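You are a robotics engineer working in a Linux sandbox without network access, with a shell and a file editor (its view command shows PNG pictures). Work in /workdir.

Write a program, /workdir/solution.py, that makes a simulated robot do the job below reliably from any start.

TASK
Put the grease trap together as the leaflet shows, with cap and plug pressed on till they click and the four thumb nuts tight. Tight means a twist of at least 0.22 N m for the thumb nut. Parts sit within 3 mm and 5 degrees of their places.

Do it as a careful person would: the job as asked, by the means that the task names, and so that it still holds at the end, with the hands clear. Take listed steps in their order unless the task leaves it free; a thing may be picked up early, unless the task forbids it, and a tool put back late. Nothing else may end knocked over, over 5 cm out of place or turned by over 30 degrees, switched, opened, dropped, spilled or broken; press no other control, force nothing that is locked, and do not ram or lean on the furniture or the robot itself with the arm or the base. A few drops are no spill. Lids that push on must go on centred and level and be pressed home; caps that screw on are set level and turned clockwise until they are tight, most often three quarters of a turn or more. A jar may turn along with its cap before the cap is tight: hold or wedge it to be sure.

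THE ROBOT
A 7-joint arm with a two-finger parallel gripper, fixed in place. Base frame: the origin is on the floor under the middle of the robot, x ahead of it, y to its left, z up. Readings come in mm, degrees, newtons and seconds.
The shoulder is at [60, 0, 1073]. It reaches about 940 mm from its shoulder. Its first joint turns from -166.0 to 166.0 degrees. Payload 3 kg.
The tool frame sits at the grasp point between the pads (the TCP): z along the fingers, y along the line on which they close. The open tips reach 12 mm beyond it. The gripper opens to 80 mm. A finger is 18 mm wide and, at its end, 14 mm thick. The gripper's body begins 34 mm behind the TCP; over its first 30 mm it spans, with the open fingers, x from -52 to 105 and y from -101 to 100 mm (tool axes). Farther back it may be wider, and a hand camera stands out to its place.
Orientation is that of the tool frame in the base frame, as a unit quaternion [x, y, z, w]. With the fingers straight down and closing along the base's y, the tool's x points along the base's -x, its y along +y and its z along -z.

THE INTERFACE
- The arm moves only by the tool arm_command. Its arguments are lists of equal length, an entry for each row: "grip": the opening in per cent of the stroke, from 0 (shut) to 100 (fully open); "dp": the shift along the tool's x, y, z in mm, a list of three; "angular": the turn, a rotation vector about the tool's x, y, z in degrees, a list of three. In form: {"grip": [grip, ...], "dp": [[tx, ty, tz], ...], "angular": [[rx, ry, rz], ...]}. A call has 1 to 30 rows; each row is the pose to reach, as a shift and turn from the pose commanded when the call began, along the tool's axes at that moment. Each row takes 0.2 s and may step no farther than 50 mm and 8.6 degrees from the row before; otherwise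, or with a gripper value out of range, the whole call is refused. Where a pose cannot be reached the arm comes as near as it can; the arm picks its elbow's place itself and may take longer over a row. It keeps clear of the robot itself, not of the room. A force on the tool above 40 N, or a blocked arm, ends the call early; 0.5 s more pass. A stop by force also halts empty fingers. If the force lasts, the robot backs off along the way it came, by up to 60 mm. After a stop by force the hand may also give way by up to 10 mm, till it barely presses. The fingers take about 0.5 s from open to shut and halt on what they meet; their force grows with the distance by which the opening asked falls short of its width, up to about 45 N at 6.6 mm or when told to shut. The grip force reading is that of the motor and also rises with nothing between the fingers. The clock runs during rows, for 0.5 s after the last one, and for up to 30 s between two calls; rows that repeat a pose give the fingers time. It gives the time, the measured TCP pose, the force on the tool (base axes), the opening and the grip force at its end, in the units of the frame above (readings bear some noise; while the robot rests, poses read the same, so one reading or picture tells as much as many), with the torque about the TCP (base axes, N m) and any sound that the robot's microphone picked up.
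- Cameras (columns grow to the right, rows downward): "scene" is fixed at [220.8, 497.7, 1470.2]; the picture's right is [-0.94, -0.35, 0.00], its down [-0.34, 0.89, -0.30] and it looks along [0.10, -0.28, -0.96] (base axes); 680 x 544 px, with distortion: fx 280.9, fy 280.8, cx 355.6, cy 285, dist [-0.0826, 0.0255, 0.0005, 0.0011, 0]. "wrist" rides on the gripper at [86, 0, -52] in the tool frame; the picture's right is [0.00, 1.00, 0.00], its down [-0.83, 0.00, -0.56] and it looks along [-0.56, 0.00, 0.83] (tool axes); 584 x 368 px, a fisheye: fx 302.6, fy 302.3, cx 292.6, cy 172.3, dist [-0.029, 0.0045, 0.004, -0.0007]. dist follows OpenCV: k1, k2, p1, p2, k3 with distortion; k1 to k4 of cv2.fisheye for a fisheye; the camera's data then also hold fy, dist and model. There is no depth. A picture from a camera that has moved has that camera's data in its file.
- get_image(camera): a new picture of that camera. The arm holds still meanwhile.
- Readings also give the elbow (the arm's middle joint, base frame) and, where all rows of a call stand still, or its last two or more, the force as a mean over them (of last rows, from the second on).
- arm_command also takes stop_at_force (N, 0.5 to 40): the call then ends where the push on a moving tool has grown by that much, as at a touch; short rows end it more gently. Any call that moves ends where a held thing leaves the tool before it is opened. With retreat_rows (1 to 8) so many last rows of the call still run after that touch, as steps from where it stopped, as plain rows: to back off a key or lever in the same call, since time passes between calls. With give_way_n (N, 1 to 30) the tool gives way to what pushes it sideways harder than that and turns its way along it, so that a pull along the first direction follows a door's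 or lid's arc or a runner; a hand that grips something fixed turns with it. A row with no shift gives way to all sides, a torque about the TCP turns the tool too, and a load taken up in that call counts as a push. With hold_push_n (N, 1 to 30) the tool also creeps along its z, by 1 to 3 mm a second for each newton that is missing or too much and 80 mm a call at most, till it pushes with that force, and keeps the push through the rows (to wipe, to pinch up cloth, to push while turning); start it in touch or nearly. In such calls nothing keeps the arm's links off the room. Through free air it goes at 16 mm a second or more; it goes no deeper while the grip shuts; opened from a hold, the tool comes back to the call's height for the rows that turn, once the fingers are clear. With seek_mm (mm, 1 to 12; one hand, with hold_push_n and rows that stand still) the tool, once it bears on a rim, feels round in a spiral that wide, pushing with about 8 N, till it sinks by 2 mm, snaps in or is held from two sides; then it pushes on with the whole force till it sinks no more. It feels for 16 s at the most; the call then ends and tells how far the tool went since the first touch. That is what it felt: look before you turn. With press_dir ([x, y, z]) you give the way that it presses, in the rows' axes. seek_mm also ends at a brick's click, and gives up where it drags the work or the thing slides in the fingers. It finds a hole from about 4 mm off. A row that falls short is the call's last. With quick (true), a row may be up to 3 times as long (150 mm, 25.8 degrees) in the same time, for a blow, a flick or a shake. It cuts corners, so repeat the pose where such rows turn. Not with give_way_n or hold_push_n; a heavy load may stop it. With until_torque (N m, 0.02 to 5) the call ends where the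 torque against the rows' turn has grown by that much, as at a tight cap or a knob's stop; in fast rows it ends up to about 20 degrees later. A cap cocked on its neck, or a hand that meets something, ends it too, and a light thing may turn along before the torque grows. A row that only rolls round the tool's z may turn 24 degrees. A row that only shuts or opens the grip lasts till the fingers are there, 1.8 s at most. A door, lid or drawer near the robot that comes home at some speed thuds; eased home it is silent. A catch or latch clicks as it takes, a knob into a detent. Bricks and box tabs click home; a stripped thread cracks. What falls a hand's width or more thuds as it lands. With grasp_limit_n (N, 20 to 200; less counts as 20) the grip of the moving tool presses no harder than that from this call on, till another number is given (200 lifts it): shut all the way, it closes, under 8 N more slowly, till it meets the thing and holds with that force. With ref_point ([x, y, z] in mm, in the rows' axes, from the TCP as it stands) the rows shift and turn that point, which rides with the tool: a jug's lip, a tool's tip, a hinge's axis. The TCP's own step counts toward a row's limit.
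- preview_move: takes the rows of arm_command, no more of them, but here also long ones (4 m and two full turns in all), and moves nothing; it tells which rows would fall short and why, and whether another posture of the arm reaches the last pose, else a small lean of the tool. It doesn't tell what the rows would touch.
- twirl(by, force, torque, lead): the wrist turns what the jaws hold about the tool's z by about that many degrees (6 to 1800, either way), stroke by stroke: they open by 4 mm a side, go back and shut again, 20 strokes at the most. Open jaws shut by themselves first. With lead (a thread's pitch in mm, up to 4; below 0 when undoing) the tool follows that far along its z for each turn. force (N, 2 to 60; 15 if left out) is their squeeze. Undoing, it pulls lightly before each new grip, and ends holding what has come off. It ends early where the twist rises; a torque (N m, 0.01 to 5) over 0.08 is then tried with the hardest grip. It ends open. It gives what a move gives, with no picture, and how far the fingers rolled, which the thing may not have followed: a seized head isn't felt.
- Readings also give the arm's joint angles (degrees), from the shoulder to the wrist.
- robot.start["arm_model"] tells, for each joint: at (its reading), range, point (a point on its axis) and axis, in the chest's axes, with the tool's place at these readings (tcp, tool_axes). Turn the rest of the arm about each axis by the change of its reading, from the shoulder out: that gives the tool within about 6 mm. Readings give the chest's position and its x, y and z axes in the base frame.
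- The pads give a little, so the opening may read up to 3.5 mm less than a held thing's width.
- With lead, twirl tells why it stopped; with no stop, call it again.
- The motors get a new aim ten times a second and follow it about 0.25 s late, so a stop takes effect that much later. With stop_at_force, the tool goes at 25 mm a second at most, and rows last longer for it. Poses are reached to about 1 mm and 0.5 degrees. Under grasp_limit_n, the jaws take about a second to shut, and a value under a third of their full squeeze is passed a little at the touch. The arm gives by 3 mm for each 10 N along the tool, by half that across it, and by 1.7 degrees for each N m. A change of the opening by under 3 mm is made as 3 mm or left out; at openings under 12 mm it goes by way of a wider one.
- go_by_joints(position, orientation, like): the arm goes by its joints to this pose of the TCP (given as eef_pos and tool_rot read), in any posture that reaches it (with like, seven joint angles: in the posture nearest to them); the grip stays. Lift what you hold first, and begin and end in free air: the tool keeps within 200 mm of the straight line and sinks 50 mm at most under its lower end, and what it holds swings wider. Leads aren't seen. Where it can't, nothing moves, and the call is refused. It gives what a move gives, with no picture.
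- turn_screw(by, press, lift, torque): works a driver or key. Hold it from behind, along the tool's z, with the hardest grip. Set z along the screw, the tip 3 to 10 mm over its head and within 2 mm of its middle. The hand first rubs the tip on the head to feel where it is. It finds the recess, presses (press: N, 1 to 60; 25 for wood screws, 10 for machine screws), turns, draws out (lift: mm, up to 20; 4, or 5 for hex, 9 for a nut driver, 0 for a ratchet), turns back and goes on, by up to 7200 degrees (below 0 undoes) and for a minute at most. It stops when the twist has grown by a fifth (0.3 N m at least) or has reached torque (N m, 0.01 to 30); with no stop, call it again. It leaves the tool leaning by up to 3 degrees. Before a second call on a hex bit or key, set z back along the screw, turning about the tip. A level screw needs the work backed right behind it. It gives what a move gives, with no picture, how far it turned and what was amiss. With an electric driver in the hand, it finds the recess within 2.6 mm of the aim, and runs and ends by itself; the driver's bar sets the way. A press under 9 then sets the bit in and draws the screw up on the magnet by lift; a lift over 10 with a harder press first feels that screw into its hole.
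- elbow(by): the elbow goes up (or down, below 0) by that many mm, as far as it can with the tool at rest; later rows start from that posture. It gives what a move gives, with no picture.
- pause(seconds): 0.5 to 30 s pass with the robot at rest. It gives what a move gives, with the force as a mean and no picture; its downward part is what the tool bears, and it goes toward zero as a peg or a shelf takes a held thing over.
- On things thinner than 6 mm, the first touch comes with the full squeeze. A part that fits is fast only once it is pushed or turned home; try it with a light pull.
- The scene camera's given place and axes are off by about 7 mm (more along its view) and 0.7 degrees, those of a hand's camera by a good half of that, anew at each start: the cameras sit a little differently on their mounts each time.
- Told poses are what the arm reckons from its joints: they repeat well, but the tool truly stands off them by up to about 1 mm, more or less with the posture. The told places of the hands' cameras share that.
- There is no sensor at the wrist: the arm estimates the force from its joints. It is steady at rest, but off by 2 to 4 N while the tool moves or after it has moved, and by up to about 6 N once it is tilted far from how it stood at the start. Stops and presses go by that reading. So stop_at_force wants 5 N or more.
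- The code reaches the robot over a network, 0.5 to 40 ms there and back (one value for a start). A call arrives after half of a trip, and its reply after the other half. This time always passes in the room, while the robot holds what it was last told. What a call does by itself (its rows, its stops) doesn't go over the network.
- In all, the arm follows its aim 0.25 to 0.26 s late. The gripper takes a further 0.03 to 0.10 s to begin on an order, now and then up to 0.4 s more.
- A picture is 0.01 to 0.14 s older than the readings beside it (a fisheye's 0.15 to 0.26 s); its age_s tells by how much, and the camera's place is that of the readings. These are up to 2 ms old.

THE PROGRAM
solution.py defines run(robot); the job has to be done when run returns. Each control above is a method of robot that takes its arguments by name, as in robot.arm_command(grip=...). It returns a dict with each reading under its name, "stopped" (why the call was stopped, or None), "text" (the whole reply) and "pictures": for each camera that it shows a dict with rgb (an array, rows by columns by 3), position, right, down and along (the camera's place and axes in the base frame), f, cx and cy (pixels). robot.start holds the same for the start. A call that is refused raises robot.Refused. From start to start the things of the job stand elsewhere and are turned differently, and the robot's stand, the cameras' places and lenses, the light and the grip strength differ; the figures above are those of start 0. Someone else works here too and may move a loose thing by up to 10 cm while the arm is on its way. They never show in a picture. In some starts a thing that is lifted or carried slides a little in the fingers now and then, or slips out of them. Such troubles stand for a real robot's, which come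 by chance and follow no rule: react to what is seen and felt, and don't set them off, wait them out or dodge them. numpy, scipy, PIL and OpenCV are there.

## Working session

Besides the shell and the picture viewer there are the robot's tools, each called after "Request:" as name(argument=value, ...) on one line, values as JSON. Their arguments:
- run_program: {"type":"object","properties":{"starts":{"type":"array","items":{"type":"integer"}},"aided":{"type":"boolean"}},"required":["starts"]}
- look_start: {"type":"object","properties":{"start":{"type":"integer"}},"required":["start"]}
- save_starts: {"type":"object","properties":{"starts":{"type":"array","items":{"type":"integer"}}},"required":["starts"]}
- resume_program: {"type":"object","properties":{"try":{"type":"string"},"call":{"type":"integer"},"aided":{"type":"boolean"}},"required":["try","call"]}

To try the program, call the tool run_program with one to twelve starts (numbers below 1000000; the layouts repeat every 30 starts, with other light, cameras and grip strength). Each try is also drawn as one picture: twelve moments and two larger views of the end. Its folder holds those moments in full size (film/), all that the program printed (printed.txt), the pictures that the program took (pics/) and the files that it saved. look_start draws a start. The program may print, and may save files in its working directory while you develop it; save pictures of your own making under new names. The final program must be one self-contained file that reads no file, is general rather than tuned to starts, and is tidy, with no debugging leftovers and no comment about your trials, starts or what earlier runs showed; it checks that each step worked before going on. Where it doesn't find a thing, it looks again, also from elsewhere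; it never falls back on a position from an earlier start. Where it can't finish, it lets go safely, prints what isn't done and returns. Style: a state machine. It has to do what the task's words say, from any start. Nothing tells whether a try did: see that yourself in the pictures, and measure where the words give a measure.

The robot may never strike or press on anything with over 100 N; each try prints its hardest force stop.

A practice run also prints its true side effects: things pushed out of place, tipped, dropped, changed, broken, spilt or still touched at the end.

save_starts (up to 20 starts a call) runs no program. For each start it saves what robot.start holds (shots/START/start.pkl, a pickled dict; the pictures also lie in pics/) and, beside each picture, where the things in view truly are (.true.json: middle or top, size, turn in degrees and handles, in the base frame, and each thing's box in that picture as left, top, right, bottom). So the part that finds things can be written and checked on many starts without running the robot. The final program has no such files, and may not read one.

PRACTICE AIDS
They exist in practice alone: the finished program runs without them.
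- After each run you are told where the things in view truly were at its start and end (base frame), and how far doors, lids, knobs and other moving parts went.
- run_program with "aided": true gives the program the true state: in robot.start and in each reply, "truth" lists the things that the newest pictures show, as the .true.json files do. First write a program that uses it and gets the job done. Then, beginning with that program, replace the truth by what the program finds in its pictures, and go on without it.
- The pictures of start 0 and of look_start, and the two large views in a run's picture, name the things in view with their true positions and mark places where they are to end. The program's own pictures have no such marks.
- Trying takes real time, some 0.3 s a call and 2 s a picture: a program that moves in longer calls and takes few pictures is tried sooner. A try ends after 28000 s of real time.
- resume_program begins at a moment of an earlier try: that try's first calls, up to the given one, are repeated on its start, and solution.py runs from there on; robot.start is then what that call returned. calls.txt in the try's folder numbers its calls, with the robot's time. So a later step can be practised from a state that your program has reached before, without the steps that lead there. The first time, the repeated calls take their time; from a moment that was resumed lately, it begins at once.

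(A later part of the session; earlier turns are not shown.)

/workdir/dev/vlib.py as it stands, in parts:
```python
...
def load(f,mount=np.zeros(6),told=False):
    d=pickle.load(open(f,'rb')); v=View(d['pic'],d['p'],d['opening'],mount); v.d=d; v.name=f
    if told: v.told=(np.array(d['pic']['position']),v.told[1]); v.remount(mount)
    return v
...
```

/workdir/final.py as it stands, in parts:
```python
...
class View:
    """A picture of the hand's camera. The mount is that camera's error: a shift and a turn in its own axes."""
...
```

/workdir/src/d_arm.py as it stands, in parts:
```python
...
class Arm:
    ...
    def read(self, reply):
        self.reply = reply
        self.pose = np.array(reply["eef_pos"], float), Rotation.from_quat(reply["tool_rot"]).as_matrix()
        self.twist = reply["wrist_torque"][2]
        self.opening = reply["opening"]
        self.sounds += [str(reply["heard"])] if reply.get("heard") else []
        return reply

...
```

```bash
cd /workdir && cat src/b_view.py src/c_find.py
```

```text
# ---------------------------------------------------------------- the hand's camera

CAMERA_PLACE = np.array([86.0, 0.0, -52.0])
HUES = {"red": (0, 13), "orange": (22, 11), "yellow": (48, 13), "green": (138, 38), "blue": (219, 22)}


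def sample(image, uv):
    flat = np.ascontiguousarray(uv.reshape(-1, uv.shape[-2], 2), np.float32)
    return cv2.remap(image, flat, None, cv2.INTER_CUBIC, borderMode=cv2.BORDER_REPLICATE).reshape(uv.shape[:-1])


def corners(low, high):
    return np.array([[x, y, z] for x in (low[0], high[0]) for y in (low[1], high[1]) for z in (low[2], high[2])], float)


class View:
    """A picture of the hand's camera. The mount is that camera's error: a shift and a turn in its own axes."""

    def __init__(self, picture, tool_position, opening, mount):
        self.focal = np.array([picture["f"], picture["fy"]])
        self.centre = np.array([picture["cx"], picture["cy"]])
        self.lens = np.array(picture["dist"], float)
        told = Rotation.from_matrix(np.column_stack([picture["right"], picture["down"], picture["along"]])).as_matrix()
        nominal = Rotation.from_matrix([[0, -0.8271, -0.5621], [1, 0, 0], [0, -0.5621, 0.8271]]).as_matrix()
        self.tool = np.array(tool_position, float), told @ nominal.T
        self.told = carry(self.tool, CAMERA_PLACE), told
        self.remount(mount)
        rgb = picture["rgb"].astype(np.float32)
        plain = rgb[(rgb.max(2) - rgb.min(2) < 0.22 * rgb.max(2)) & (rgb.max(2) < 235)].mean(0)
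        self.rgb = cv2.GaussianBlur(rgb * (plain.mean() / plain), (0, 0), 0.7)
        self.signals = {}
        self.clear = np.zeros(rgb.shape[:2], np.uint8)
        self.clear[3:-34, 3:-3] = 1
        self.clear[cv2.dilate((cv2.blur(rgb.max(2), (5, 5)) < 1.5).astype(np.uint8), np.ones((15, 15))) > 0] = 0
        for side in (-1, 1):
            y = side * (opening / 2 + np.array([-1.5, 15.0, 30.0]))
            self.hide(carry(self.tool, np.vstack([corners((-10, y[0], -12), (10, y[1], 13)),
                                                  corners((-12, y[0], -36), (12, y[2], -22))])))

    def remount(self, mount):
        self.eye, self.axes = compose(self.told, (mount[:3], turn(mount[3:])))

    def hide(self, points):
        """Leaves out the part of the picture that a body with these corners covers."""
        spread = (points[:, None] + points[None]).reshape(-1, 3) / 2
        cv2.fillConvexPoly(self.clear, cv2.convexHull(np.round(self.project(spread)).astype(np.int32)), 0)

    def project(self, points):
        p = (np.asarray(points, float) - self.eye) @ self.axes
        off = np.hypot(p[..., 0], p[..., 1]) + 1e-9
        angle = np.minimum(np.arctan2(off, p[..., 2]), 1.6)
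        bent = angle * np.polyval([*self.lens[::-1], 1.0], angle ** 2)
        return p[..., :2] * (bent / off)[..., None] * self.focal + self.centre

    def rays(self, uv):
        p = (np.asarray(uv, float) - self.centre) / self.focal
        bent = np.linalg.norm(p, axis=-1) + 1e-9
        angle = bent
        for _ in range(6):
            angle = bent / np.polyval([*self.lens[::-1], 1.0], angle ** 2)
        return np.concatenate([p * (np.sin(angle) / bent)[..., None], np.cos(angle)[..., None]], -1) @ self.axes.T

    def on_level(self, uv, z):
        ray = self.rays(uv)
        return self.eye + ray * ((z - self.eye[2]) / np.minimum(ray[..., 2], -1e-3))[..., None]

    def shows(self, uv):
        u, v = np.round(uv[..., 0]).astype(int), np.round(uv[..., 1]).astype(int)
        rows, columns = self.clear.shape
        return self.clear[np.clip(v, 0, rows - 1), np.clip(u, 0, columns - 1)] > 0

    def signal(self, name):
        """'light' and 'dark' are brightness; a colour is its strength; 'is ' and a colour goes from 0 to 1."""
        if name not in self.signals:
            if name in ("light", "dark"):
                image = self.rgb.mean(2) * (1 if name == "light" else -1)
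            else:
                hue, strength = cv2.split(cv2.cvtColor(self.rgb, cv2.COLOR_RGB2HSV))[0], np.ptp(self.rgb, axis=2)
                middle, width = HUES[name.split()[-1]]
                near = np.clip(1.5 * (1.4 - np.abs(wrap(hue - middle)) / width), 0, 1)
                pure = np.clip((strength / (self.rgb.max(2) + 15) - 0.22) / 0.16, 0, 1)
                image = near * (pure if name.startswith("is ") else strength)
            self.signals[name] = image.astype(np.float32)
        return self.signals[name]

    def read(self, name, points):
        """The signal at these points; NaN where the picture doesn't show them."""
        uv = self.project(points)
        return np.where(self.shows(uv), sample(self.signal(name), uv), np.nan)


# ---------------------------------------------------------------- fitting outlines to pictures


class Edge:
    """Points on an edge of a model, with its direction and the way that leads out of the body.

    The kind says what the signal does there: 'falls' outwards, 'jumps' either way, or has a 'ridge' 3 mm wide.
    """

    def __init__(self, points, along, outward, signal, kind="falls", weight=1.0):
        self.points = np.asarray(points, float).reshape(-1, 3)
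        self.along = np.broadcast_to(along, self.points.shape)
        self.outward = np.broadcast_to(outward, self.points.shape)
        self.signal, self.kind, self.weight = signal, kind, weight


def line_edge(a, b, outward, signal, kind="falls", weight=1.0, spacing=5.0):
    a, b = np.array(a, float), np.array(b, float)
    count = max(3, int(np.linalg.norm(b - a) / spacing))
    share = (np.arange(count)[:, None] + 0.5) / count
    return Edge(a + (b - a) * share, unit(b - a), outward, signal, kind, weight)


def frame_edges(centre, half_x, half_y, signal, kind="falls", weight=1.0, margin=2.0, spacing=5.0):
    """The four sides of a level rectangle."""
    edges = []
    for out, run in (([half_x, 0, 0], [0, half_y - margin, 0]), ([0, half_y, 0], [half_x - margin, 0, 0])):
        for side in (-1, 1):
            middle = np.add(centre, np.multiply(out, side))
            edges.append(line_edge(middle - run, middle + run, unit(out) * side, signal, kind, weight, spacing))
    return edges


def arc_edge(centre, radius, signal, kind="falls", weight=1.0, middle=0.0, span=360.0, count=36, hole=False):
    angle = np.radians(middle + span * ((np.arange(count) + 0.5) / count - 0.5))
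    out = np.column_stack([np.cos(angle), np.sin(angle), 0 * angle])
    return Edge(np.add(centre, out * radius), np.cross(UP, out), -out if hole else out, signal, kind, weight)


def block_edges(eye, low, high, signal, weight=1.0, spacing=4.0):
    """The outline of a block as it is seen from the eye, less its foot."""
    faces = [(axis, side) for axis in range(3) for side in (0, 1)]
    bounds = np.array([low, high], float)
    seen = {(axis, side): (eye[axis] - bounds[side, axis]) * (2 * side - 1) > 0 for axis, side in faces}
    edges = []
    for first in faces:
        for second in faces:
            if first[0] != second[0] and seen[first] and not seen[second] and (2, 0) not in (first, second):
                ends = bounds.copy()
                outward = np.zeros(3)
                for axis, side in (first, second):
                    ends[:, axis] = bounds[side, axis]
                    outward[axis] = 2 * side - 1
                inset = 0.08 * (ends[1] - ends[0])
                edges.append(line_edge(ends[0] + inset, ends[1] - inset, outward, signal, "falls", weight, spacing))
    return edges


def trace(view, pose, edge, reach):
    """Looks across an edge by so many pixels: where it was seen, the normal there, and how clearly."""
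    points = carry(pose, edge.points)
    uv = view.project(points)
    along = unit(view.project(points + 0.5 * edge.along @ pose[1].T) - uv + 1e-9)
    normal = along[:, ::-1] * [1, -1]
    outward = ((view.project(points + 0.5 * edge.outward @ pose[1].T) - uv) * normal).sum(1) * 2
    normal *= np.where(outward < 0, -1, 1)[:, None]
    offsets = np.arange(-reach, reach + 0.01, 0.25 if reach < 5 else 0.5)
    image = view.signal(edge.signal)

    def profile(shift):
        return sample(image, uv[:, None] + normal[:, None] * (offsets + shift)[..., None])

    if edge.kind == "ridge":
        side = np.clip(2.0 * np.abs(outward), 2.0, 7.0)[:, None]
        inside, outside = profile(-side), profile(side)
        top = (profile(-0.2 * side) + profile(0.2 * side)) / 2
        response = np.minimum(top - inside, top - outside) + 0.1 * (top - inside)
    else:
        response = profile(-1.0) - profile(1.0)
        response = np.abs(response) if edge.kind == "jumps" else response
    best = (response * (1 - 0.4 * (offsets / reach) ** 2)).argmax(1).clip(1, len(offsets) - 2)
    rows = np.arange(len(uv))
    for _ in range(2):
        best = (best + np.argmax([response[rows, best + k] for k in (-1, 0, 1)], axis=0) - 1).clip(1, len(offsets) - 2)
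    before, peak, after = (response[rows, best + k] for k in (-1, 0, 1))
    bend = np.minimum(before - 2 * peak + after, -1e-6)
    offset = offsets[best] + np.clip(0.5 * (before - after) / bend, -1, 1) * (offsets[1] - offsets[0])
    found = uv + normal * offset[:, None]
    shown = view.shows(uv) & view.shows(uv + 3 * normal) & view.shows(uv - 3 * normal)
    clarity = np.clip((peak - 2.0) / 8.0, 0, 1) * (peak >= np.maximum(before, after)) * shown
    return found, normal, clarity, shown


class Fit:
    """Moves a model until its edges lie on those of the pictures.

    model(eye) gives the edges that show from a place; freedom gives, for shifts along the model's axes and turns
    about them, how far off the guess may be (0 holds it). With a mount, the camera's error is found as well.
    """

    def __init__(self, views, model, guess, freedom, reaches=(8, 5, 3, 2), mount=None):
        self.views, self.model, self.guess, self.mount = views, model, guess, mount
        spread = np.array([*freedom, *([0] * 6 if mount is None else [3, 3, 6, 0.5, 0.5, 0.5])], float)
        self.free = np.flatnonzero(spread)
        self.spread = spread[self.free]
        self.change = np.zeros(12)
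        self.pose = self.apply(self.change)
        for reach in reaches:
            self.match(reach)
            self.solve(max(0.5, reach / 4))
        self.match(2.5)
        close = np.abs(self.misses(self.change)) < 1.2
        self.shown = float(self.visible.mean())
        self.support = float((self.clarity * close).sum() / max((self.weights * self.visible).sum(), 1e-6))

    def apply(self, change):
        if self.mount is not None:
            for view in self.views:
                view.remount(self.mount + change[6:])
        return compose(self.guess, (change[:3], turn(change[3:6])))

    def match(self, reach):
        self.matches, columns = [], []
        for view in self.views:
            edges = self.model(carry(inverse(self.pose), view.eye))
            traces = [trace(view, self.pose, edge, reach) for edge in edges]
            found, normal, clarity, shown = (np.concatenate(part) for part in zip(*traces))
            weights = np.concatenate([np.full(len(edge.points), edge.weight) for edge in edges])
            self.matches.append((view, np.vstack([edge.points for edge in edges]), found, normal))
            columns.append((clarity * weights, weights, shown))
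        self.clarity, self.weights, self.visible = (np.concatenate(part) for part in zip(*columns))

    def misses(self, change):
        pose = self.apply(change)
        return np.concatenate([((view.project(carry(pose, points)) - found) * normal).sum(1)
                               for view, points, found, normal in self.matches])

    def solve(self, scale):
        miss = self.misses(self.change)
        slopes = np.column_stack([(self.misses(self.change + 0.01 * np.eye(12)[k]) - miss) * 100 for k in self.free])
        step = np.zeros(len(self.free))
        for width in (3 * scale, 2 * scale, scale, scale, scale):
            weight = self.clarity / (1 + ((miss + slopes @ step) / width) ** 2) ** 2
            step = -np.linalg.solve((slopes.T * weight) @ slopes + np.diag(self.spread ** -2.0),
                                    (slopes.T * weight) @ miss + self.change[self.free] / self.spread ** 2)
        self.change[self.free] += step
        self.pose = self.apply(self.change)

# ---------------------------------------------------------------- what the things look like
# Each thing has its frame in the middle of its foot, x along its length. The trap's and the lid's x point to OUT.

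RIM_X, RIM_Y, RIM_Z = 134.6, 79.65, 152.5
FLOOR_Z, LEDGE_Z, STUD_Z = 8.0, 66.0, 176.0
SOCKET = np.array([99.2, 0.0, 38.0])
STUDS = [(x, y) for x in (-80.0, 80.0) for y in (-98.0, 98.0)]
LID_Z, LID_TOP, PLUG_X = 152.0, 5.0, -88.0


def knob_edges(eye, radius, low, top, signal, lobes=0, depth=0.0, count=36):
    """The outline of an upright knob: its lower edge on the eye's side, its upper edge beyond."""
    angle = np.radians((np.arange(count) + 0.5) * 360 / count)[:, None]
    out = np.hstack([np.cos(angle), np.sin(angle), 0 * angle])
    size = radius - depth * (1 - np.cos(lobes * angle)) / 2
    along = unit(np.cross(UP, out) * size - out * depth * lobes * np.sin(lobes * angle) / 2)
    points, normal = out * size, np.cross(along, UP)
    points[:, 2] = np.where(((eye - points) * normal).sum(1) > 0, low, top)
    return [Edge(points, along, normal, signal)]


def flank_edges(eye, centre, radius, low, top, signal, kind, weight=1.0, spacing=5.0):
    """The two sides of an upright cylinder."""
    edges = []
    for side in (-1, 1):
        swing = np.degrees(np.arccos(radius / max(apart(eye, centre), radius)))
        out = yawed(bearing(eye[:2] - centre[:2]) + side * swing)[:, 0]
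        foot = at_height(centre, 0.0) + out * radius
        edges.append(line_edge(foot + UP * low, foot + UP * top, out, signal, kind, weight, spacing))
    return edges


def rim_edges(eye):
    return frame_edges((0, 0, RIM_Z), RIM_X, RIM_Y, "light", "ridge", margin=6.0)


def empty_trap_edges(eye):
    crossing = SOCKET + (eye - SOCKET) * (RIM_Z - SOCKET[2]) / (eye[2] - SOCKET[2])
    if abs(crossing[0]) > RIM_X - 20 or abs(crossing[1]) > RIM_Y - 20:
        return rim_edges(eye)
    return rim_edges(eye) + [arc_edge(SOCKET, 22.9, "blue", middle=bearing(SOCKET - eye), span=170, count=20),
                             arc_edge(SOCKET, 18.6, "blue", middle=bearing(eye - SOCKET), span=150, count=16, hole=True)]


def lid_edges(eye):
    edges = frame_edges((0, 0, LID_TOP), 139.1, 111.1, "light", "jumps", margin=14.0, spacing=7.0)
    edges += [arc_edge((x * 127.1, y * 99.1, LID_TOP), 12.0, "light", "jumps", middle=bearing((x, y)), span=90, count=4)
              for x in (-1, 1) for y in (-1, 1)]
    edges += frame_edges((-118.2, -45, LID_TOP), 15.0, 9.2, "red", margin=1.0, spacing=3.0)
    edges += frame_edges((112.0, -45, LID_TOP), 18.0, 9.2, "blue", margin=1.0, spacing=3.0)
    return edges


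def bare_lid_edges(eye):
    holes = [arc_edge((x, y, LID_TOP), 4.5, "dark", count=10) for x, y in STUDS]
    return lid_edges(eye) + holes + [arc_edge((PLUG_X, 0, LID_TOP), 12.4, "dark", count=14)]


def plate_edges(eye, colour):
    edges = block_edges(eye, (-77.2, -2.1, 22.0), (77.2, 2.1, 139.0), colour, spacing=6.0)
    if abs(eye[1]) < 8 and abs(eye[0]) > 79:
        end = np.sign(eye[0])
        edges += [line_edge((77.2 * end, -1, 0), (77.2 * end, 1, 0), (end, 0, -1), colour, weight=3.0),
                  line_edge((77 * end, -1, 139), (77 * end, 1, 139), (end, 0, 1), colour, "jumps", 2.0)]
    return edges


def basket_edges(eye):
    return (frame_edges((0, 0, 51.0), 73.0, 35.4, "light", "ridge", 0.5, margin=4.0)
            + block_edges(eye, (-24.4, -5.6, 54.2), (24.4, 5.6, 77.4), "red", spacing=2.5))


def pipe_edges(eye):
    return ([arc_edge((0, 0, 118), 18.0, "light", count=28), arc_edge((0, 0, 118), 14.45, "light", count=28, hole=True),
             arc_edge((0, 0, 0), 18.0, "light", "jumps", middle=bearing(eye), span=130, count=10)]
            + flank_edges(eye, np.zeros(3), 18.0, 6.0, 112.0, "light", "jumps", spacing=10.0))


def washer_edges(eye):
    outline = knob_edges(eye, 13.1, 0.0, 9.0, "light", count=28)[0]
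    outline.kind = "jumps"
    return [outline, arc_edge((0, 0, 9), 4.4, "light", count=12, hole=True),
            arc_edge((0, 0, 9), 12.8, "light", middle=bearing(eye), span=130, count=10)]


def nut_edges(eye):
    edges = knob_edges(eye, 16.7, 12.3, 26.0, "dark", 6, 3.2, 48)
    if apart(eye, (0, 0)) > 0.75 * eye[2]:
        edges.append(arc_edge((0, 0, 0), 8.2, "yellow", middle=bearing(eye), span=70, count=8))
    return edges


# ---------------------------------------------------------------- spotting things in a picture


def from_above(view, name, z, fineness=190):
    """The signal on a level, as seen from straight above: the picture, its points, and their spacing."""
    height = view.eye[2] - z
    step = max(1.0, height / fineness)
    middle = view.eye + unit(at_height(view.axes[:, 2], 0.0)) * 0.6 * height
    line = np.arange(-1.25 * height, 1.25 * height, step)
    points = np.stack(np.broadcast_arrays(middle[0] + line[None], middle[1] + line[:, None], z), -1)
    return view.read(name, points).astype(np.float32), points, step


def peaks(score, least, spacing, count):
    tops = np.argwhere((score >= cv2.dilate(score, np.ones((spacing, spacing)))) & (score > least))
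    return sorted(map(tuple, tops), key=lambda at: -score[at])[:count]


def spot_rings(view, z, signal, rings):
    """Places on a level that look like these rings, given as (outer radius, value), with the likeness."""
    image, points, step = from_above(view, signal, z)
    shown = np.isfinite(image).astype(np.float32)
    if signal in ("light", "dark"):
        image = np.sign(image) * np.log(np.abs(image) + 12)
    image = np.nan_to_num(image - np.nanmean(image))
    half = int(rings[-1][0] / step)
    radius = np.hypot(*np.mgrid[-half:half + 1, -half:half + 1]) * step
    window = (radius <= rings[-1][0]).astype(np.float32)
    window /= window.sum()
    pattern = np.select([radius <= outer for outer, _ in rings], [value for _, value in rings]).astype(np.float32)
    share = cv2.filter2D(shown, -1, window)

    def mean(picture, kernel=1.0):
        return cv2.filter2D(picture, -1, kernel * window) / np.maximum(share, 0.1)

    level, model = mean(image), mean(shown, pattern)
    spread = (np.abs(mean(image ** 2) - level ** 2) + 0.05 ** 2) * (np.abs(mean(shown, pattern ** 2) - model ** 2) + 1e-4)
    score = (mean(image, pattern) - level * model) / np.sqrt(spread) * np.clip(5 * share - 3.3, 0, 1)
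    return [(standing(*points[at][:2]), float(score[at])) for at in peaks(score, 0.42, half | 1, 10)]


def patches(view, colour, z):
    """The outlines of the patches of a colour, laid on a level."""
    mask = ((view.signal("is " + colour) > 0.5) & (view.clear > 0)).astype(np.uint8)
    outlines = [c[:, 0] for c in cv2.findContours(mask, cv2.RETR_EXTERNAL, cv2.CHAIN_APPROX_NONE)[0] if len(c) > 12]
    return [view.on_level(c, z)[:, :2].astype(np.float32) for c in outlines if view.rays(c)[:, 2].max() < -0.25]


def sides(outline, tolerance):
    corner = cv2.approxPolyDP(cv2.convexHull(outline), tolerance, True)[:, 0].astype(float)
    return sorted(zip(corner, np.roll(corner, 1, 0)), key=lambda side: -apart(*side))


def spot_plate(view, z, colour):
    guesses = []
    for outline in patches(view, colour, z + 139):
        for a, b in [side for side in sides(outline, 3.5) if 125 < apart(*side) < 300][:4]:
            for end, way in ((a, unit(b - a)), (b, unit(a - b))):
                guesses.append((standing(*(end + 77 * way), bearing(way)), 1.0))
    return guesses


def spot_basket(view, z):
    return [(standing(*cv2.minAreaRect(outline)[0], bearing(a - b)), 1.0) for outline in patches(view, "red", z + 67)
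            if 350 < cv2.contourArea(outline) < 3200 for a, b in sides(outline, 2.0)[:3]]


def spot_lid(view, z):
    red, blue = ([np.array(cv2.minAreaRect(outline)[0]) for outline in patches(view, colour, z + LID_TOP)
                  if 200 < cv2.contourArea(cv2.convexHull(outline)) < 1100] for colour in ("red", "blue"))
    return [(standing(*((a + b) / 2 + yawed(bearing(b - a))[:2, :2] @ [3.1, 45.0]), bearing(b - a)), 1.0)
            for a in red for b in blue if abs(apart(a, b) - 230) < 14]


def spot_rim(view, z):
    """The rectangles of the rim's size that have the most thin bright line along their sides."""
    image, points, step = from_above(view, "light", z + RIM_Z, 110)
    shown = cv2.erode(np.isfinite(image).astype(np.uint8), np.ones((7, 7)))
    line = np.clip(cv2.morphologyEx(np.nan_to_num(image), cv2.MORPH_TOPHAT, np.ones((4, 4))) / 14, 0, 1)
    line = np.where(shown, cv2.dilate(line, np.ones((2, 2))), 0.25).astype(np.float32)
    size, long, short = len(line), round(RIM_X / step), round(RIM_Y / step)
    found = []
    for yaw in np.arange(0.0, 180.0, 1.5):
        turning = cv2.getRotationMatrix2D((size / 2, size / 2), yaw, 1.0)
        turned = cv2.warpAffine(line, turning, (size, size))
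        rows, columns = cv2.blur(turned, (2 * long, 1)), cv2.blur(turned, (1, 2 * short))
        score = np.roll(rows, short, 0) * np.roll(rows, -short, 0) * np.roll(columns, long, 1) * np.roll(columns, -long, 1)
        _, best, _, at = cv2.minMaxLoc(score)
        column, row = cv2.invertAffineTransform(turning) @ [*at, 1.0]
        found.append((best, standing(*(points[0, 0, :2] + step * np.array([column, row])), yaw)))
    return [(pose, 1.0) for _, pose in sorted(found, key=lambda f: -f[0])[:4]]


# ---------------------------------------------------------------- the kinds of thing


def ring(radius, heights, centre=(0.0, 0.0)):
    angle = np.linspace(0, 2 * np.pi, int(radius) + 3, endpoint=False)
    return np.array([[centre[0] + radius * np.cos(a), centre[1] + radius * np.sin(a), z] for a in angle for z in heights])


def fence(half_x, half_y, heights, centre=(0.0, 0.0)):
    flat = np.vstack([edge.points for edge in frame_edges((*centre, 0), half_x, half_y, "", margin=-2.0, spacing=7.0)])
    return np.vstack([flat + UP * z for z in heights])


@dataclass(eq=False)
class Kind:
    name: str
    edges: object            # its outline, as seen from a place
    spot: object             # guesses of its pose in a picture
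    body: np.ndarray         # points on its surface
    period: float            # the turn after which it is the same again; 0 if it is round
    width: float = 0.0       # between the jaws
    hold: float = 0.0        # the TCP's height over its foot
    floor: float = 2.0       # the height over its foot that the finger tips must stay above
    leeway: float = 0.0      # how far along its length it may be taken off its middle
    foot: float = TABLE      # the height at which it waits
    count: int = 1

    def __post_init__(self):
        self.extent = np.array([at_height(self.body.min(0), 0.0), self.body.max(0)])
        self.size, self.height = np.hypot(*self.extent[1, :2]), self.extent[1, 2]


def plate(name, colour):
    return Kind(name, lambda eye: plate_edges(eye, colour), lambda view, z: spot_plate(view, z, colour),
                fence(77, 2, np.linspace(7, 139, 12)), 180, 4.0, 131.0, leeway=45.0, foot=TABLE + 8)


def knob(name, colour, radius, low, top, hold):
    return Kind(name, lambda eye: knob_edges(eye, radius, low, top - 0.5, colour),
                lambda view, z: spot_rings(view, z + top - 7, "is " + colour, [(radius + 2, 1), (radius + 11, 0)]),
                ring(radius + 1, (low, top - 8, top)), 0, 2 * radius + 2, hold, low + 2)


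STUD_POINTS = np.vstack([ring(4, (158, 167, STUD_Z), stud) for stud in STUDS])
TRAP = Kind("trap", rim_edges, spot_rim, np.vstack(
    [fence(RIM_X + 1.5, RIM_Y + 1.5, np.linspace(8, 152, 13)), STUD_POINTS]
    + [fence(16, 14, (152,), stud) for stud in STUDS]
    + [fence(14, 27, np.linspace(72, 132, 6), (x, 0)) for x in (-150, 150)]), 180)
SCREEN, WEIR, SCUM = plate("screen plate", "green"), plate("weir plate", "yellow"), plate("scum plate", "blue")
PLATES = SCREEN, WEIR, SCUM
BASKET = Kind("basket", basket_edges, spot_basket,
              np.vstack([fence(74, 37, (15, 27, 39, 51)), fence(24, 6, (66, 78))]), 180, 12.0, 77.0, 56.0, 10.0)
PIPE = Kind("dip pipe", pipe_edges, lambda view, z: spot_rings(view, z + 118, "light", [(14.4, 0), (18, 1), (22, 0)]),
            ring(18, np.linspace(10, 118, 10)), 0, 36.0, 120.0)
CAP, PLUG = knob("cap", "blue", 19.0, 9.4, 26.0, 29.0), knob("plug", "orange", 18.2, 7.5, 24.0, 26.0)
LID = Kind("lid", bare_lid_edges, spot_lid,
           np.vstack([fence(139, 111, (LID_TOP,)), fence(39, 8, (20, 33))]), 360, 16.0, 23.0, 7.0, 12.0)
WASHER = Kind("washer", washer_edges, lambda view, z: spot_rings(view, z + 9, "light", [(4.4, 0.4), (13, 1), (19, 0)]),
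              ring(13, (9,)), 0, 26.0, 13.7, 1.7, count=4)
NUT = Kind("thumb nut", nut_edges, lambda view, z: spot_rings(view, z + 20, "dark", [(16, 1), (25, 0)]),
           ring(18, (14, 26)), 0, 36.0, 23.0, count=4)
PRESSED = PIPE, CAP, PLUG
PARTS = [SCREEN, WEIR, SCUM, BASKET, PIPE, CAP, LID, PLUG, WASHER, NUT]


def with_lobes(view, pose):
    """A nut's pose, turned so that the lobes lie as the picture shows them."""
    angle = bearing(-carry(inverse(pose), view.eye)) + np.arange(-117.5, 120, 5.0)
    dark = view.read("dark", carry(pose, [yawed(a)[:, 0] * 15.3 + UP * 26 for a in angle])[None])[0]
    dark = np.nan_to_num(dark - np.median(np.append(dark[np.isfinite(dark)], 0.0)))
    return pose[0], pose[1] @ yawed(np.degrees(np.angle((dark * np.exp(6j * np.radians(angle))).sum())) / 6)


def fit_part(kind, view, guess, shift, rise=0.0, lean=0.0, reaches=(7, 4, 2.5)):
    if kind is NUT:
        guess = with_lobes(view, guess)
    spin = 10.0 if kind is NUT else (shift / 2 if kind.period else 0.0)
    return Fit([view], kind.edges, guess, (shift, shift, rise, lean, lean, spin), reaches)


def sightings(kind, view, z=None):
    """Things of a kind that a picture shows standing on a level, as (pose, score), the best first."""
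    z = kind.foot if z is None else z
    seen = []
    for guess, likeness in kind.spot(view, z):
        if apart(guess[0], SHOULDER) < 1000:
            fit = fit_part(kind, view, (at_height(guess[0], z), guess[1]), 6.0)
            seen.append((fit.pose, fit.support * likeness * min(1.0, fit.shown / 0.7)))
    kept = []
    for pose, score in sorted(seen, key=lambda s: -s[1]):
        if score > 0.3 and all(apart(pose[0], other[0]) > (60 if kind.period else 20) for other, _ in kept):
            kept.append((pose, score))
    return kept
```

```bash
cd /workdir && cat dev/dlog.py dev/vlib.py dev/show.py; ls runs/017_start66 | head -30; ls runs
```

```text
# ---- development logging
import pickle,time
np.set_printoptions(precision=1,suppress=True,linewidth=200)
_KN=('time_s','eef_pos','tool_rot','ft_force','wrist_torque','opening','grasp_force','joint angles','elbow','chest position','chest axes','mean force','stops so far',"joints allow a turn about the tool's z of")
_G=dict(n=0,calls=0,state='',job=None)
_read=Arm.read
def _read2(self,o):
    r=_read(self,o); _G['calls']+=1
    ex=[l[:150] for l in o['text'].split('\n') if l.split(':')[0] not in _KN and 'as much as was asked' not in l and not l.startswith('truth')]
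    if ex: print('      >>',o['time_s'],self.pose[0],np.array(o['ft_force']),'open',o['opening'],ex)
    return r
Arm.read=_read2
def _look(self):
    o=self.robot.get_image(camera='wrist'); pic=o['pictures']['wrist']; a=self.arm; _G['n']+=1; _G['calls']+=1
    name=f"v{_G['n']:03d}_{_G['state']}"; P=dict(pic); P['rgb']=cv2.imencode('.png',pic['rgb'])[1]
    pickle.dump(dict(pic=P,p=a.pose[0],quat=a.reply['tool_rot'],opening=a.opening,truth=o.get('truth'),mount=self.mount,trap=self.bench.trap,held=self.held,kind=self.kind.name if self.steps else None,seat=self.step.seat if self.steps else None),open(name+'.pkl','wb'))
    print('    look',name,a.pose[0],'spin %.0f'%to_polar(a.pose)[3],'err',a.pose[0]-a.aim[0],'q3',a.reply['joint angles'][2])
    if o.get('truth') and self.held:
        T=[t for t in o['truth'] if self.kind.name.split()[-1] in t['name'] and np.linalg.norm(np.array(t['centre'])-a.pose[0])<100]
        for t in T: print('      truth held',carry(inverse(compose(a.pose,self.held)),t['centre']),t['tilt'],t['name'])
    return View(pic,a.pose[0],a.opening,self.mount)
Job.look=_look
import sys as _sys
_fit=Fit.__init__
def _fit2(self,*a,**k):
    _fit(self,*a,**k); f=_sys._getframe(1); who=f.f_code.co_name
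    if who=='fit_part': who=f.f_back.f_code.co_name
    if who not in ('sightings','<genexpr>'): print('      fit',who,self.change[:6],'sup %.2f shown %.2f'%(self.support,self.shown),*([self.change[6:].round(2).tolist()] if self.mount is not None else []))
    elif who=='<genexpr>': print('      view sup %.2f'%self.support)
Fit.__init__=_fit2
_note=Bench.note
def _note2(self,view,kinds=None):
    s=_note(self,view,kinds); print('      seen',*[f'{t.kind.name.split()[0][:4]}({t.pose[0][0]:.0f},{t.pose[0][1]:.0f}){t.belief:.2f}' for t in s if t.belief>.15]); return s
Bench.note=_note2
_load=Thread.load
def _load2(self):
    r=_load(self); print(f'      load {r:.2f} turned {self.turned:.0f} F',np.array(self.arm.reply['ft_force']),'open',self.arm.opening,'dz %.1f'%(compose(self.arm.pose,self.held)[0][2]-self.foot[2])); return r
Thread.load=_load2
_SUM=[]
def _run(self):
    state=self.survey; t0=time.time()
    try:
        while state:
            _G['state']=state.__name__; a=self.arm
            extra=''
            if state.__name__=='approach': g=self.grasp; extra=f"at {g.thing.pose[0]} pitch {g.pitch} roll {g.roll} off {g.offset:.0f} slant {g.slant} swerve {g.swerve} spin {to_polar(g.pose())[3]:.0f} room {g.room(g.way_out(),self.bench.obstacles(g.thing)):.0f}"
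            if state.__name__ in ('bring','set_down'): extra=f"held {self.held[0]} open {a.opening} F {np.array(a.reply['ft_force'])}"
            if state.__name__ in ('release','screw','draw_out'): extra=f"over {self.over_seat():.1f} F {np.array(a.reply['ft_force'])} xy {carry(inverse(self.step.target(self.bench.trap)),compose(a.pose,self.held)[0])[:2]}"
            if state.__name__=='check': extra=f'sounds {a.sounds}'
            if state.__name__ in ('set_down','lost','draw_out','back_off','search'): _SUM.append(state.__name__+':'+self.kind.name)
            print(f"[{a.reply['time_s']:.0f}s c{_G['calls']} {time.time()-t0:.0f}r] {state.__name__} {self.kind.name if self.steps else ''} {extra}")
            state=state()
    except (Stuck,self.robot.Refused) as trouble:
        self.give_up(trouble)
    print('\n'*30+'SUMMARY',_SUM,'left',len(self.steps))
Job.run=_run
import sys,glob,pickle,time,os
for f in sorted(glob.glob('/workdir/src/[a-e]*.py')): exec(compile(open(f).read(),f,'exec'))
np.set_printoptions(precision=2,suppress=True,linewidth=170)
def load(f,mount=np.zeros(6),told=False):
    d=pickle.load(open(f,'rb')); v=View(d['pic'],d['p'],d['opening'],mount); v.d=d; v.name=f
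    if told: v.told=(np.array(d['pic']['position']),v.told[1]); v.remount(mount)
    return v
def truth(run):
    T={}
    for t in pickle.load(open(run+'/truth.pk','rb')): T.setdefault(t['name'],[]).append(standing(*t['centre'][:2],t['yaw']))
    return T
def draw(v,model,pose,sc=3,crop=None,mask=False):
    im=np.clip(v.rgb[:,:,::-1],0,255); im=(255*(im/255.)**.75).astype(np.uint8)
    if mask: im[v.clear==0]//=2
    im=cv2.resize(im,None,fx=sc,fy=sc,interpolation=cv2.INTER_CUBIC); pts=[]
    for e in model(carry(inverse(pose),v.eye)):
        uv=(v.project(carry(pose,e.points))+.5)*sc-.5; pts.append(uv); cl=trace(v,pose,e,2.5)[2]
        for p,c in zip(uv,cl): cv2.circle(im,tuple(np.round(p).astype(int)),1,(0,255,0) if c>.5 else (0,0,255),-1)
    if crop:
        c=np.vstack(pts).mean(0); im=cv2.getRectSubPix(im,crop,tuple(map(float,c)))
    return im
def tile(ims,cols,out='tmp/a.png'):
    ims=list(ims)
    while len(ims)%cols: ims.append(np.zeros_like(ims[0]))
    cv2.imwrite(out,np.vstack([np.hstack(ims[k:k+cols]) for k in range(0,len(ims),cols)]))
def pp(pose): return np.r_[pose[0],bearing(pose[1][:,0])]

def shapefit(items,make,x0,reaches=(6,4,3,2,2,2),prior=None,verbose=True,mount=None):
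    """items: (view,pose); make(x,eye,k)->edges. fits the shape parameters; mount(x,k) may give the mount of item k"""
    x=np.array(x0,float)+1e-3; x0=x.copy(); pr=np.full(len(x),20.) if prior is None else np.array(prior,float)
    three=make.__code__.co_argcount==3
    mk=(lambda x,e,k:make(x,e,k)) if three else (lambda x,e,k:make(x,e))
    for reach in reaches:
        M=[]
        for k,(v,pose) in enumerate(items):
            if mount: v.remount(mount(x,k))
            eye=carry(inverse(pose),v.eye); es=mk(x,eye,k); tr=[trace(v,pose,e,reach) for e in es]
            f,n,cl,sh=[np.concatenate(p) for p in zip(*tr)]
            M.append((v,pose,eye,f,n,cl*np.concatenate([np.full(len(e.points),e.weight) for e in es])))
        def res(x):
            r=[]
            for k,(v,pose,eye,found,normal,cl) in enumerate(M):
                if mount: v.remount(mount(x,k))
                P=np.vstack([e.points for e in mk(x,eye,k)]); r.append(((v.project(carry(pose,P))-found)*normal).sum(1))
            return np.concatenate(r)
        r=res(x); J=np.column_stack([(res(x+1e-5*e)-r)*1e5 for e in np.eye(len(x))]); cl=np.concatenate([m[-1] for m in M]); st=0*x; sc=max(.5,reach/4)
        for wd in (3*sc,2*sc,sc,sc,sc):
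            w=cl/(1+((r+J@st)/wd)**2)**2; H=(J.T*w)@J+np.diag(pr**-2)
            st=-np.linalg.solve(H,(J.T*w)@r+(x-x0)/pr**2)
        x=x+st
    r=res(x)
    if verbose: print(x,'\nsd',np.sqrt(np.diag(np.linalg.inv(H)))*.4,'med',np.median(np.abs(r[cl>.5])))
    return x
import sys,pickle,cv2,numpy as np
# show.py out scale cols files...
out,sc,cols=sys.argv[1],float(sys.argv[2]),int(sys.argv[3]); ims=[]
for f in sys.argv[4:]:
    rot=f.endswith('@'); f=f.rstrip('@')
    crop=None
    if ':' in f: f,c=f.split(':'); crop=list(map(int,c.split(',')))
    im=pickle.load(open(f,'rb'))['pic']['rgb'][:,:,::-1].copy() if f.endswith('pkl') else cv2.imread(f)
    if crop: im=im[crop[1]:crop[3],crop[0]:crop[2]]
    if rot: im=im[::-1,::-1]
    im=cv2.resize(im,None,fx=sc,fy=sc,interpolation=cv2.INTER_CUBIC if sc>1 else cv2.INTER_AREA); cv2.putText(im,f.split('/')[-1][:-4],(4,16),0,.55,(0,255,255),1); ims.append(im)
H=max(i.shape[0] for i in ims);W=max(i.shape[1] for i in ims)
ims=[cv2.copyMakeBorder(i,0,H-i.shape[0],0,W-i.shape[1],0) for i in ims]
while len(ims)%cols: ims.append(np.zeros_like(ims[0]))
cv2.imwrite(out,np.vstack([np.hstack(ims[k:k+cols]) for k in range(0,len(ims),cols)]))
calls.txt
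film
film.png
pics
printed.txt
solution.py
v001_survey.pkl
v002_survey.pkl
v003_survey.pkl
v004_survey.pkl
v005_survey.pkl
v006_calibrate.pkl
v007_calibrate.pkl
v008_calibrate.pkl
v009_calibrate.pkl
v010_find.pkl
v011_approach.pkl
v012_bring.pkl
v013_check.pkl
v014_find.pkl
v015_approach.pkl
v016_bring.pkl
v017_check.pkl
v018_find.pkl
v019_approach.pkl
v020_bring.pkl
v021_check.pkl
v022_find.pkl
v023_approach.pkl
v024_bring.pkl
002_start1
004_start0
005_start0
006_start9
007_start13
008_start33
008_start34
008_start39
009_start36
010_start36
011_start36
012_start36
013_start36
014_start45
015_start45
016_start0
017_start66
```

```bash
cd /workdir && python - <<'E'
import re
s=open('dev/vlib.py').read()
s=s.replace("d=pickle.load(open(f,'rb')); v=View(","d=pickle.load(open(f,'rb'))\n    if d['pic']['rgb'].ndim<3: d['pic']['rgb']=cv2.imdecode(d['pic']['rgb'],1)\n    v=View(")
s=s.replace("def load(f,mount=np.zeros(6),told=False):","def load(f,mount=None,told=False):").replace("v=View(d['pic'],d['p'],d['opening'],mount);","mount=d.get('mount',np.zeros(6)) if mount is None else mount\n    v=View(d['pic'],d['p'],d['opening'],mount);")
open('dev/vlib.py','w').write(s)
s=open('dev/show.py').read()
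s=s.replace("im=pickle.load(open(f,'rb'))['pic']['rgb'][:,:,::-1].copy() if f.endswith('pkl') else cv2.imread(f)","""if f.endswith('pkl'):
        im=pickle.load(open(f,'rb'))['pic']['rgb']; im=(im if im.ndim==3 else cv2.imdecode(im,1))[:,:,::-1].copy()
    else: im=cv2.imread(f)""")
open('dev/show.py','w').write(s)
E
R=runs/017_start66; python dev/show.py tmp/a.png 2.4 4 $(for n in 060 064 069 073 075 079 083 087; do echo $R/v${n}_bring.pkl:212,120,372,300; done); grep "load " $R/printed.txt | sed -n '1,32p'
```

```text
      load -0.17 turned 160 F [ 1.7 -1.9  1.5] open 34.8 dz 0.1
      load -0.18 turned 280 F [0.3 0.4 2.9] open 34.8 dz 0.1
      load -0.06 turned 440 F [ 0.7 -3.   0.3] open 34.0 dz 0.0
      load 0.00 turned 560 F [-2.9 -1.   2.1] open 34.0 dz 0.1
      load -0.05 turned 720 F [-1.5 -0.9  1.9] open 34.8 dz -0.5
      load 0.13 turned 840 F [-0.3 -0.1  1.5] open 34.8 dz -0.7
      load 0.02 turned 1000 F [0.  0.2 1.4] open 34.8 dz -0.2
      load 0.00 turned 1120 F [1.2 0.7 1. ] open 34.8 dz -0.4
      load 0.04 turned 1280 F [1.1 0.1 2.4] open 34.0 dz -0.3
      load 0.05 turned 1400 F [ 2.7  0.8 -0.2] open 34.0 dz -0.0
      load 0.01 turned 1560 F [-0.2  1.1  1.1] open 34.8 dz -0.8
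      load 0.28 turned 1680 F [-0.8 -0.3  2.1] open 34.8 dz -0.8
      load 0.04 turned 1683 F [ 2.1 -0.1  0.5] open 34.8 dz -0.8
      load -0.00 turned 1686 F [ 1.6 -1.  -0.1] open 34.8 dz -0.7
      load -0.07 turned 1689 F [ 1.9 -0.2 -1.2] open 34.8 dz -0.7
      load 0.15 turned 1692 F [1.8 1.  0.2] open 34.8 dz -0.7
      load 0.14 turned 1695 F [1.3 0.9 1.1] open 34.8 dz -0.7
      load -0.05 turned 1795 F [1.6 1.2 1.1] open 34.8 dz -0.7
      load 0.18 turned 1895 F [-3.6 -1.6  1.5] open 34.8 dz -0.7
      load -0.04 turned 1960 F [-1.  -0.5  1.8] open 34.8 dz -0.8
      load -0.06 turned 2060 F [ 0.9 -0.7  1.7] open 34.0 dz -0.4
      load 0.02 turned 2160 F [1.9 1.9 0.5] open 34.0 dz -0.3
      load 0.18 turned 2172 F [ 0.6 -0.3  2.3] open 34.0 dz -0.3
      load 0.50 turned 2175 F [1.2 1.5 1.5] open 34.0 dz -0.3
      load 0.70 turned 2178 F [1.8 0.7 1.6] open 34.0 dz -0.4
      load -0.10 turned 160 F [-5.1 -8.8  3.9] open 34.4 dz 0.1
      load -0.09 turned 280 F [-4.2 -4.8  0.3] open 34.4 dz -0.1
      load -0.14 turned 440 F [-6.  -9.7  4.5] open 34.8 dz 0.4
      load -0.02 turned 560 F [-4.2 -4.1  2.2] open 34.8 dz 0.6
      load 0.03 turned 720 F [-0.2 -5.1  2.7] open 34.4 dz 0.3
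      load 0.07 turned 840 F [-2.8 -1.4  1.9] open 34.4 dz 0.1
      load 0.05 turned 1000 F [-3.8 -6.8  3.4] open 34.4 dz -0.0
```

View /workdir/tmp/a.png

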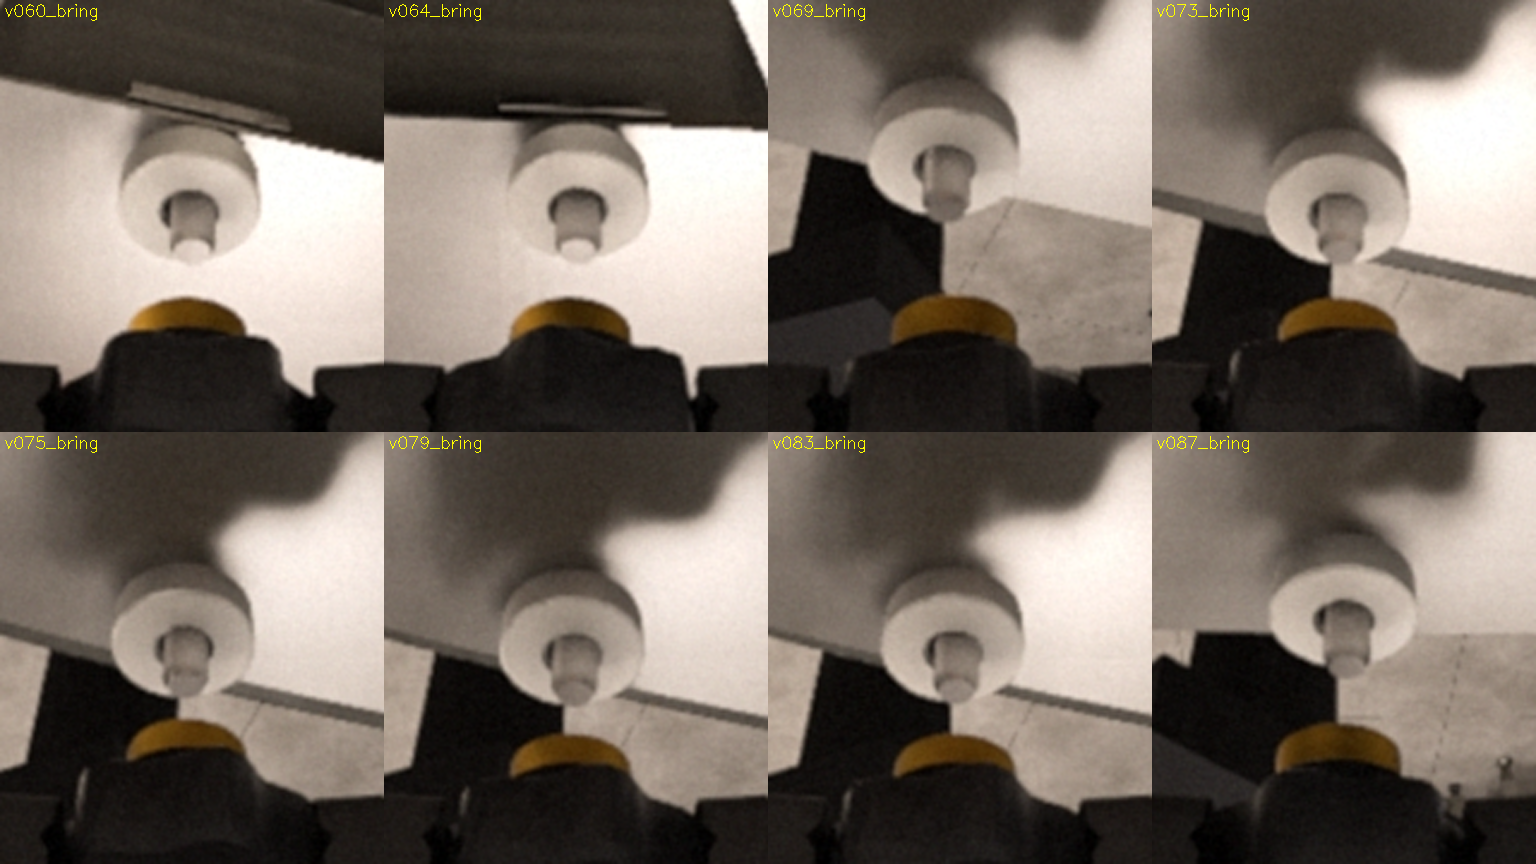

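```bash
cd /workdir && R=runs/017_start66; grep "load " $R/printed.txt | sed -n '33,$p' | awk '{printf "%s@%s ", $2,$4; if (NR%12==0) print ""}'; echo; sed -n '272,300p' $R/calls.txt | cut -c1-220; grep -n "first touch" $R/printed.txt | cut -c1-330; ls dev tmp | head -80
```

```text
0.01@1120 0.09@1280 -0.06@1400 0.04@1560 0.04@1680 0.00@1780 0.20@1880 -0.09@1883 -0.10@1886 -0.08@1889 -0.02@1892 -0.05@1895 
0.09@1960 -0.05@2060 -0.11@2160 0.20@2190 0.33@2193 0.64@2196 0.34@2199 0.08@160 0.10@280 -0.10@440 -0.03@560 -0.14@720 
0.04@840 -0.01@1000 -0.07@1120 -0.09@1280 0.07@1400 -0.02@1560 -0.01@1680 0.04@1780 -0.12@1880 -0.07@1960 -0.01@2060 0.03@2160 
-0.03@2240 0.36@2336 0.42@2339 0.62@2342 -0.03@160 -0.11@280 -0.01@440 -0.09@560 -0.01@720 0.04@840 0.02@1000 0.10@1120 
-0.06@1280 0.05@1400 -0.00@1560 0.05@1680 -0.02@1780 -0.02@1880 -0.12@1960 -0.11@2060 0.23@2160 0.37@2163 0.05@2166 0.24@2169 
0.21@2172 0.13@2175 0.31@2178 0.30@2181 0.42@2184 0.16@2187 0.45@2190 0.25@2193 0.62@2196 
272 628.7 s arm_command
273 631.6 s arm_command
274 631.6 s get_image
275 634.5 s arm_command
276 639.3 s arm_command
277 643.2 s arm_command
278 644.1 s arm_command
279 648.8 s arm_command
280 652.4 s arm_command
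281 653.8 s arm_command
282 658.9 s arm_command
283 662.9 s arm_command
284 664.0 s arm_command
285 668.9 s arm_command
286 672.4 s arm_command
287 673.3 s arm_command
288 678.0 s arm_command
289 682.0 s arm_command
290 682.7 s arm_command
291 687.6 s arm_command
292 691.1 s arm_command
293 692.6 s arm_command
294 697.3 s arm_command
295 701.2 s arm_command
296 702.2 s arm_command
297 706.9 s arm_command
298 710.4 s arm_command
299 711.4 s arm_command
300 717.7 s arm_command
189:      >> 481.6 [472.5 585.9 911.6] [0.4 0.7 2.6] open 24.0 ['the tool went since the first touch: [-0.8, -0.4, -17.2]', 'stopped in row 5: it sank and bears again, or is held from two sides; the commanded pose is now the measured one']
227:      >> 560.7 [333.5 446.4 910.5] [2.6 0.9 3.7] open 24.8 ['the tool went since the first touch: [-1.6, -2.5, -17.8]', 'stopped in row 5: it sank and bears again, or is held from two sides; the commanded pose is now the measured one']
375:      >> 1150.9 [333.9 446.5 938.8] [-10.4  -8.    8.1] open 34.0 ['the tool went since the first touch: [-0.6, -1.2, 0.0]']
402:      >> 1243.5 [334.  446.3 938.8] [0.7 0.7 2.7] open 34.0 ['the tool went since the first touch: [-0.1, -0.3, 0.0]', 'stopped in row 5: it sank and bears again, or is held from two sides; the commanded pose is now the measured one']
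462:      >> 1533.3 [447.8 333.1 937. ] [2.6 2.8 0.2] open 34.0 ['the tool went since the first touch: [-0.9, -1.1, -1.1]', 'stopped in row 5: it sank and bears again, or is held from two sides; the commanded pose is now the measured one']
dev:
c1.py
dlib.py
dlog.py
e1.py
e2.py
e3.py
e4.py
g1.py
g2.py
g3.py
g4.py
g5.py
g6.py
g7.py
g8.py
k.py
mk.sh
p1.py
p2.py
p3.py
p4.py
show.py
t1.py
tl.py
vlib.py
x1.py
x2.py
x3.py
x4.py
x5.py
x6.py
x7.py
x8.py
xlib.py

tmp:
a.png
b.png
lay.png
m0.png
m12.png
m18.png
m6.png
o.txt
p1a.txt
p1b.txt
x9.pkl
```

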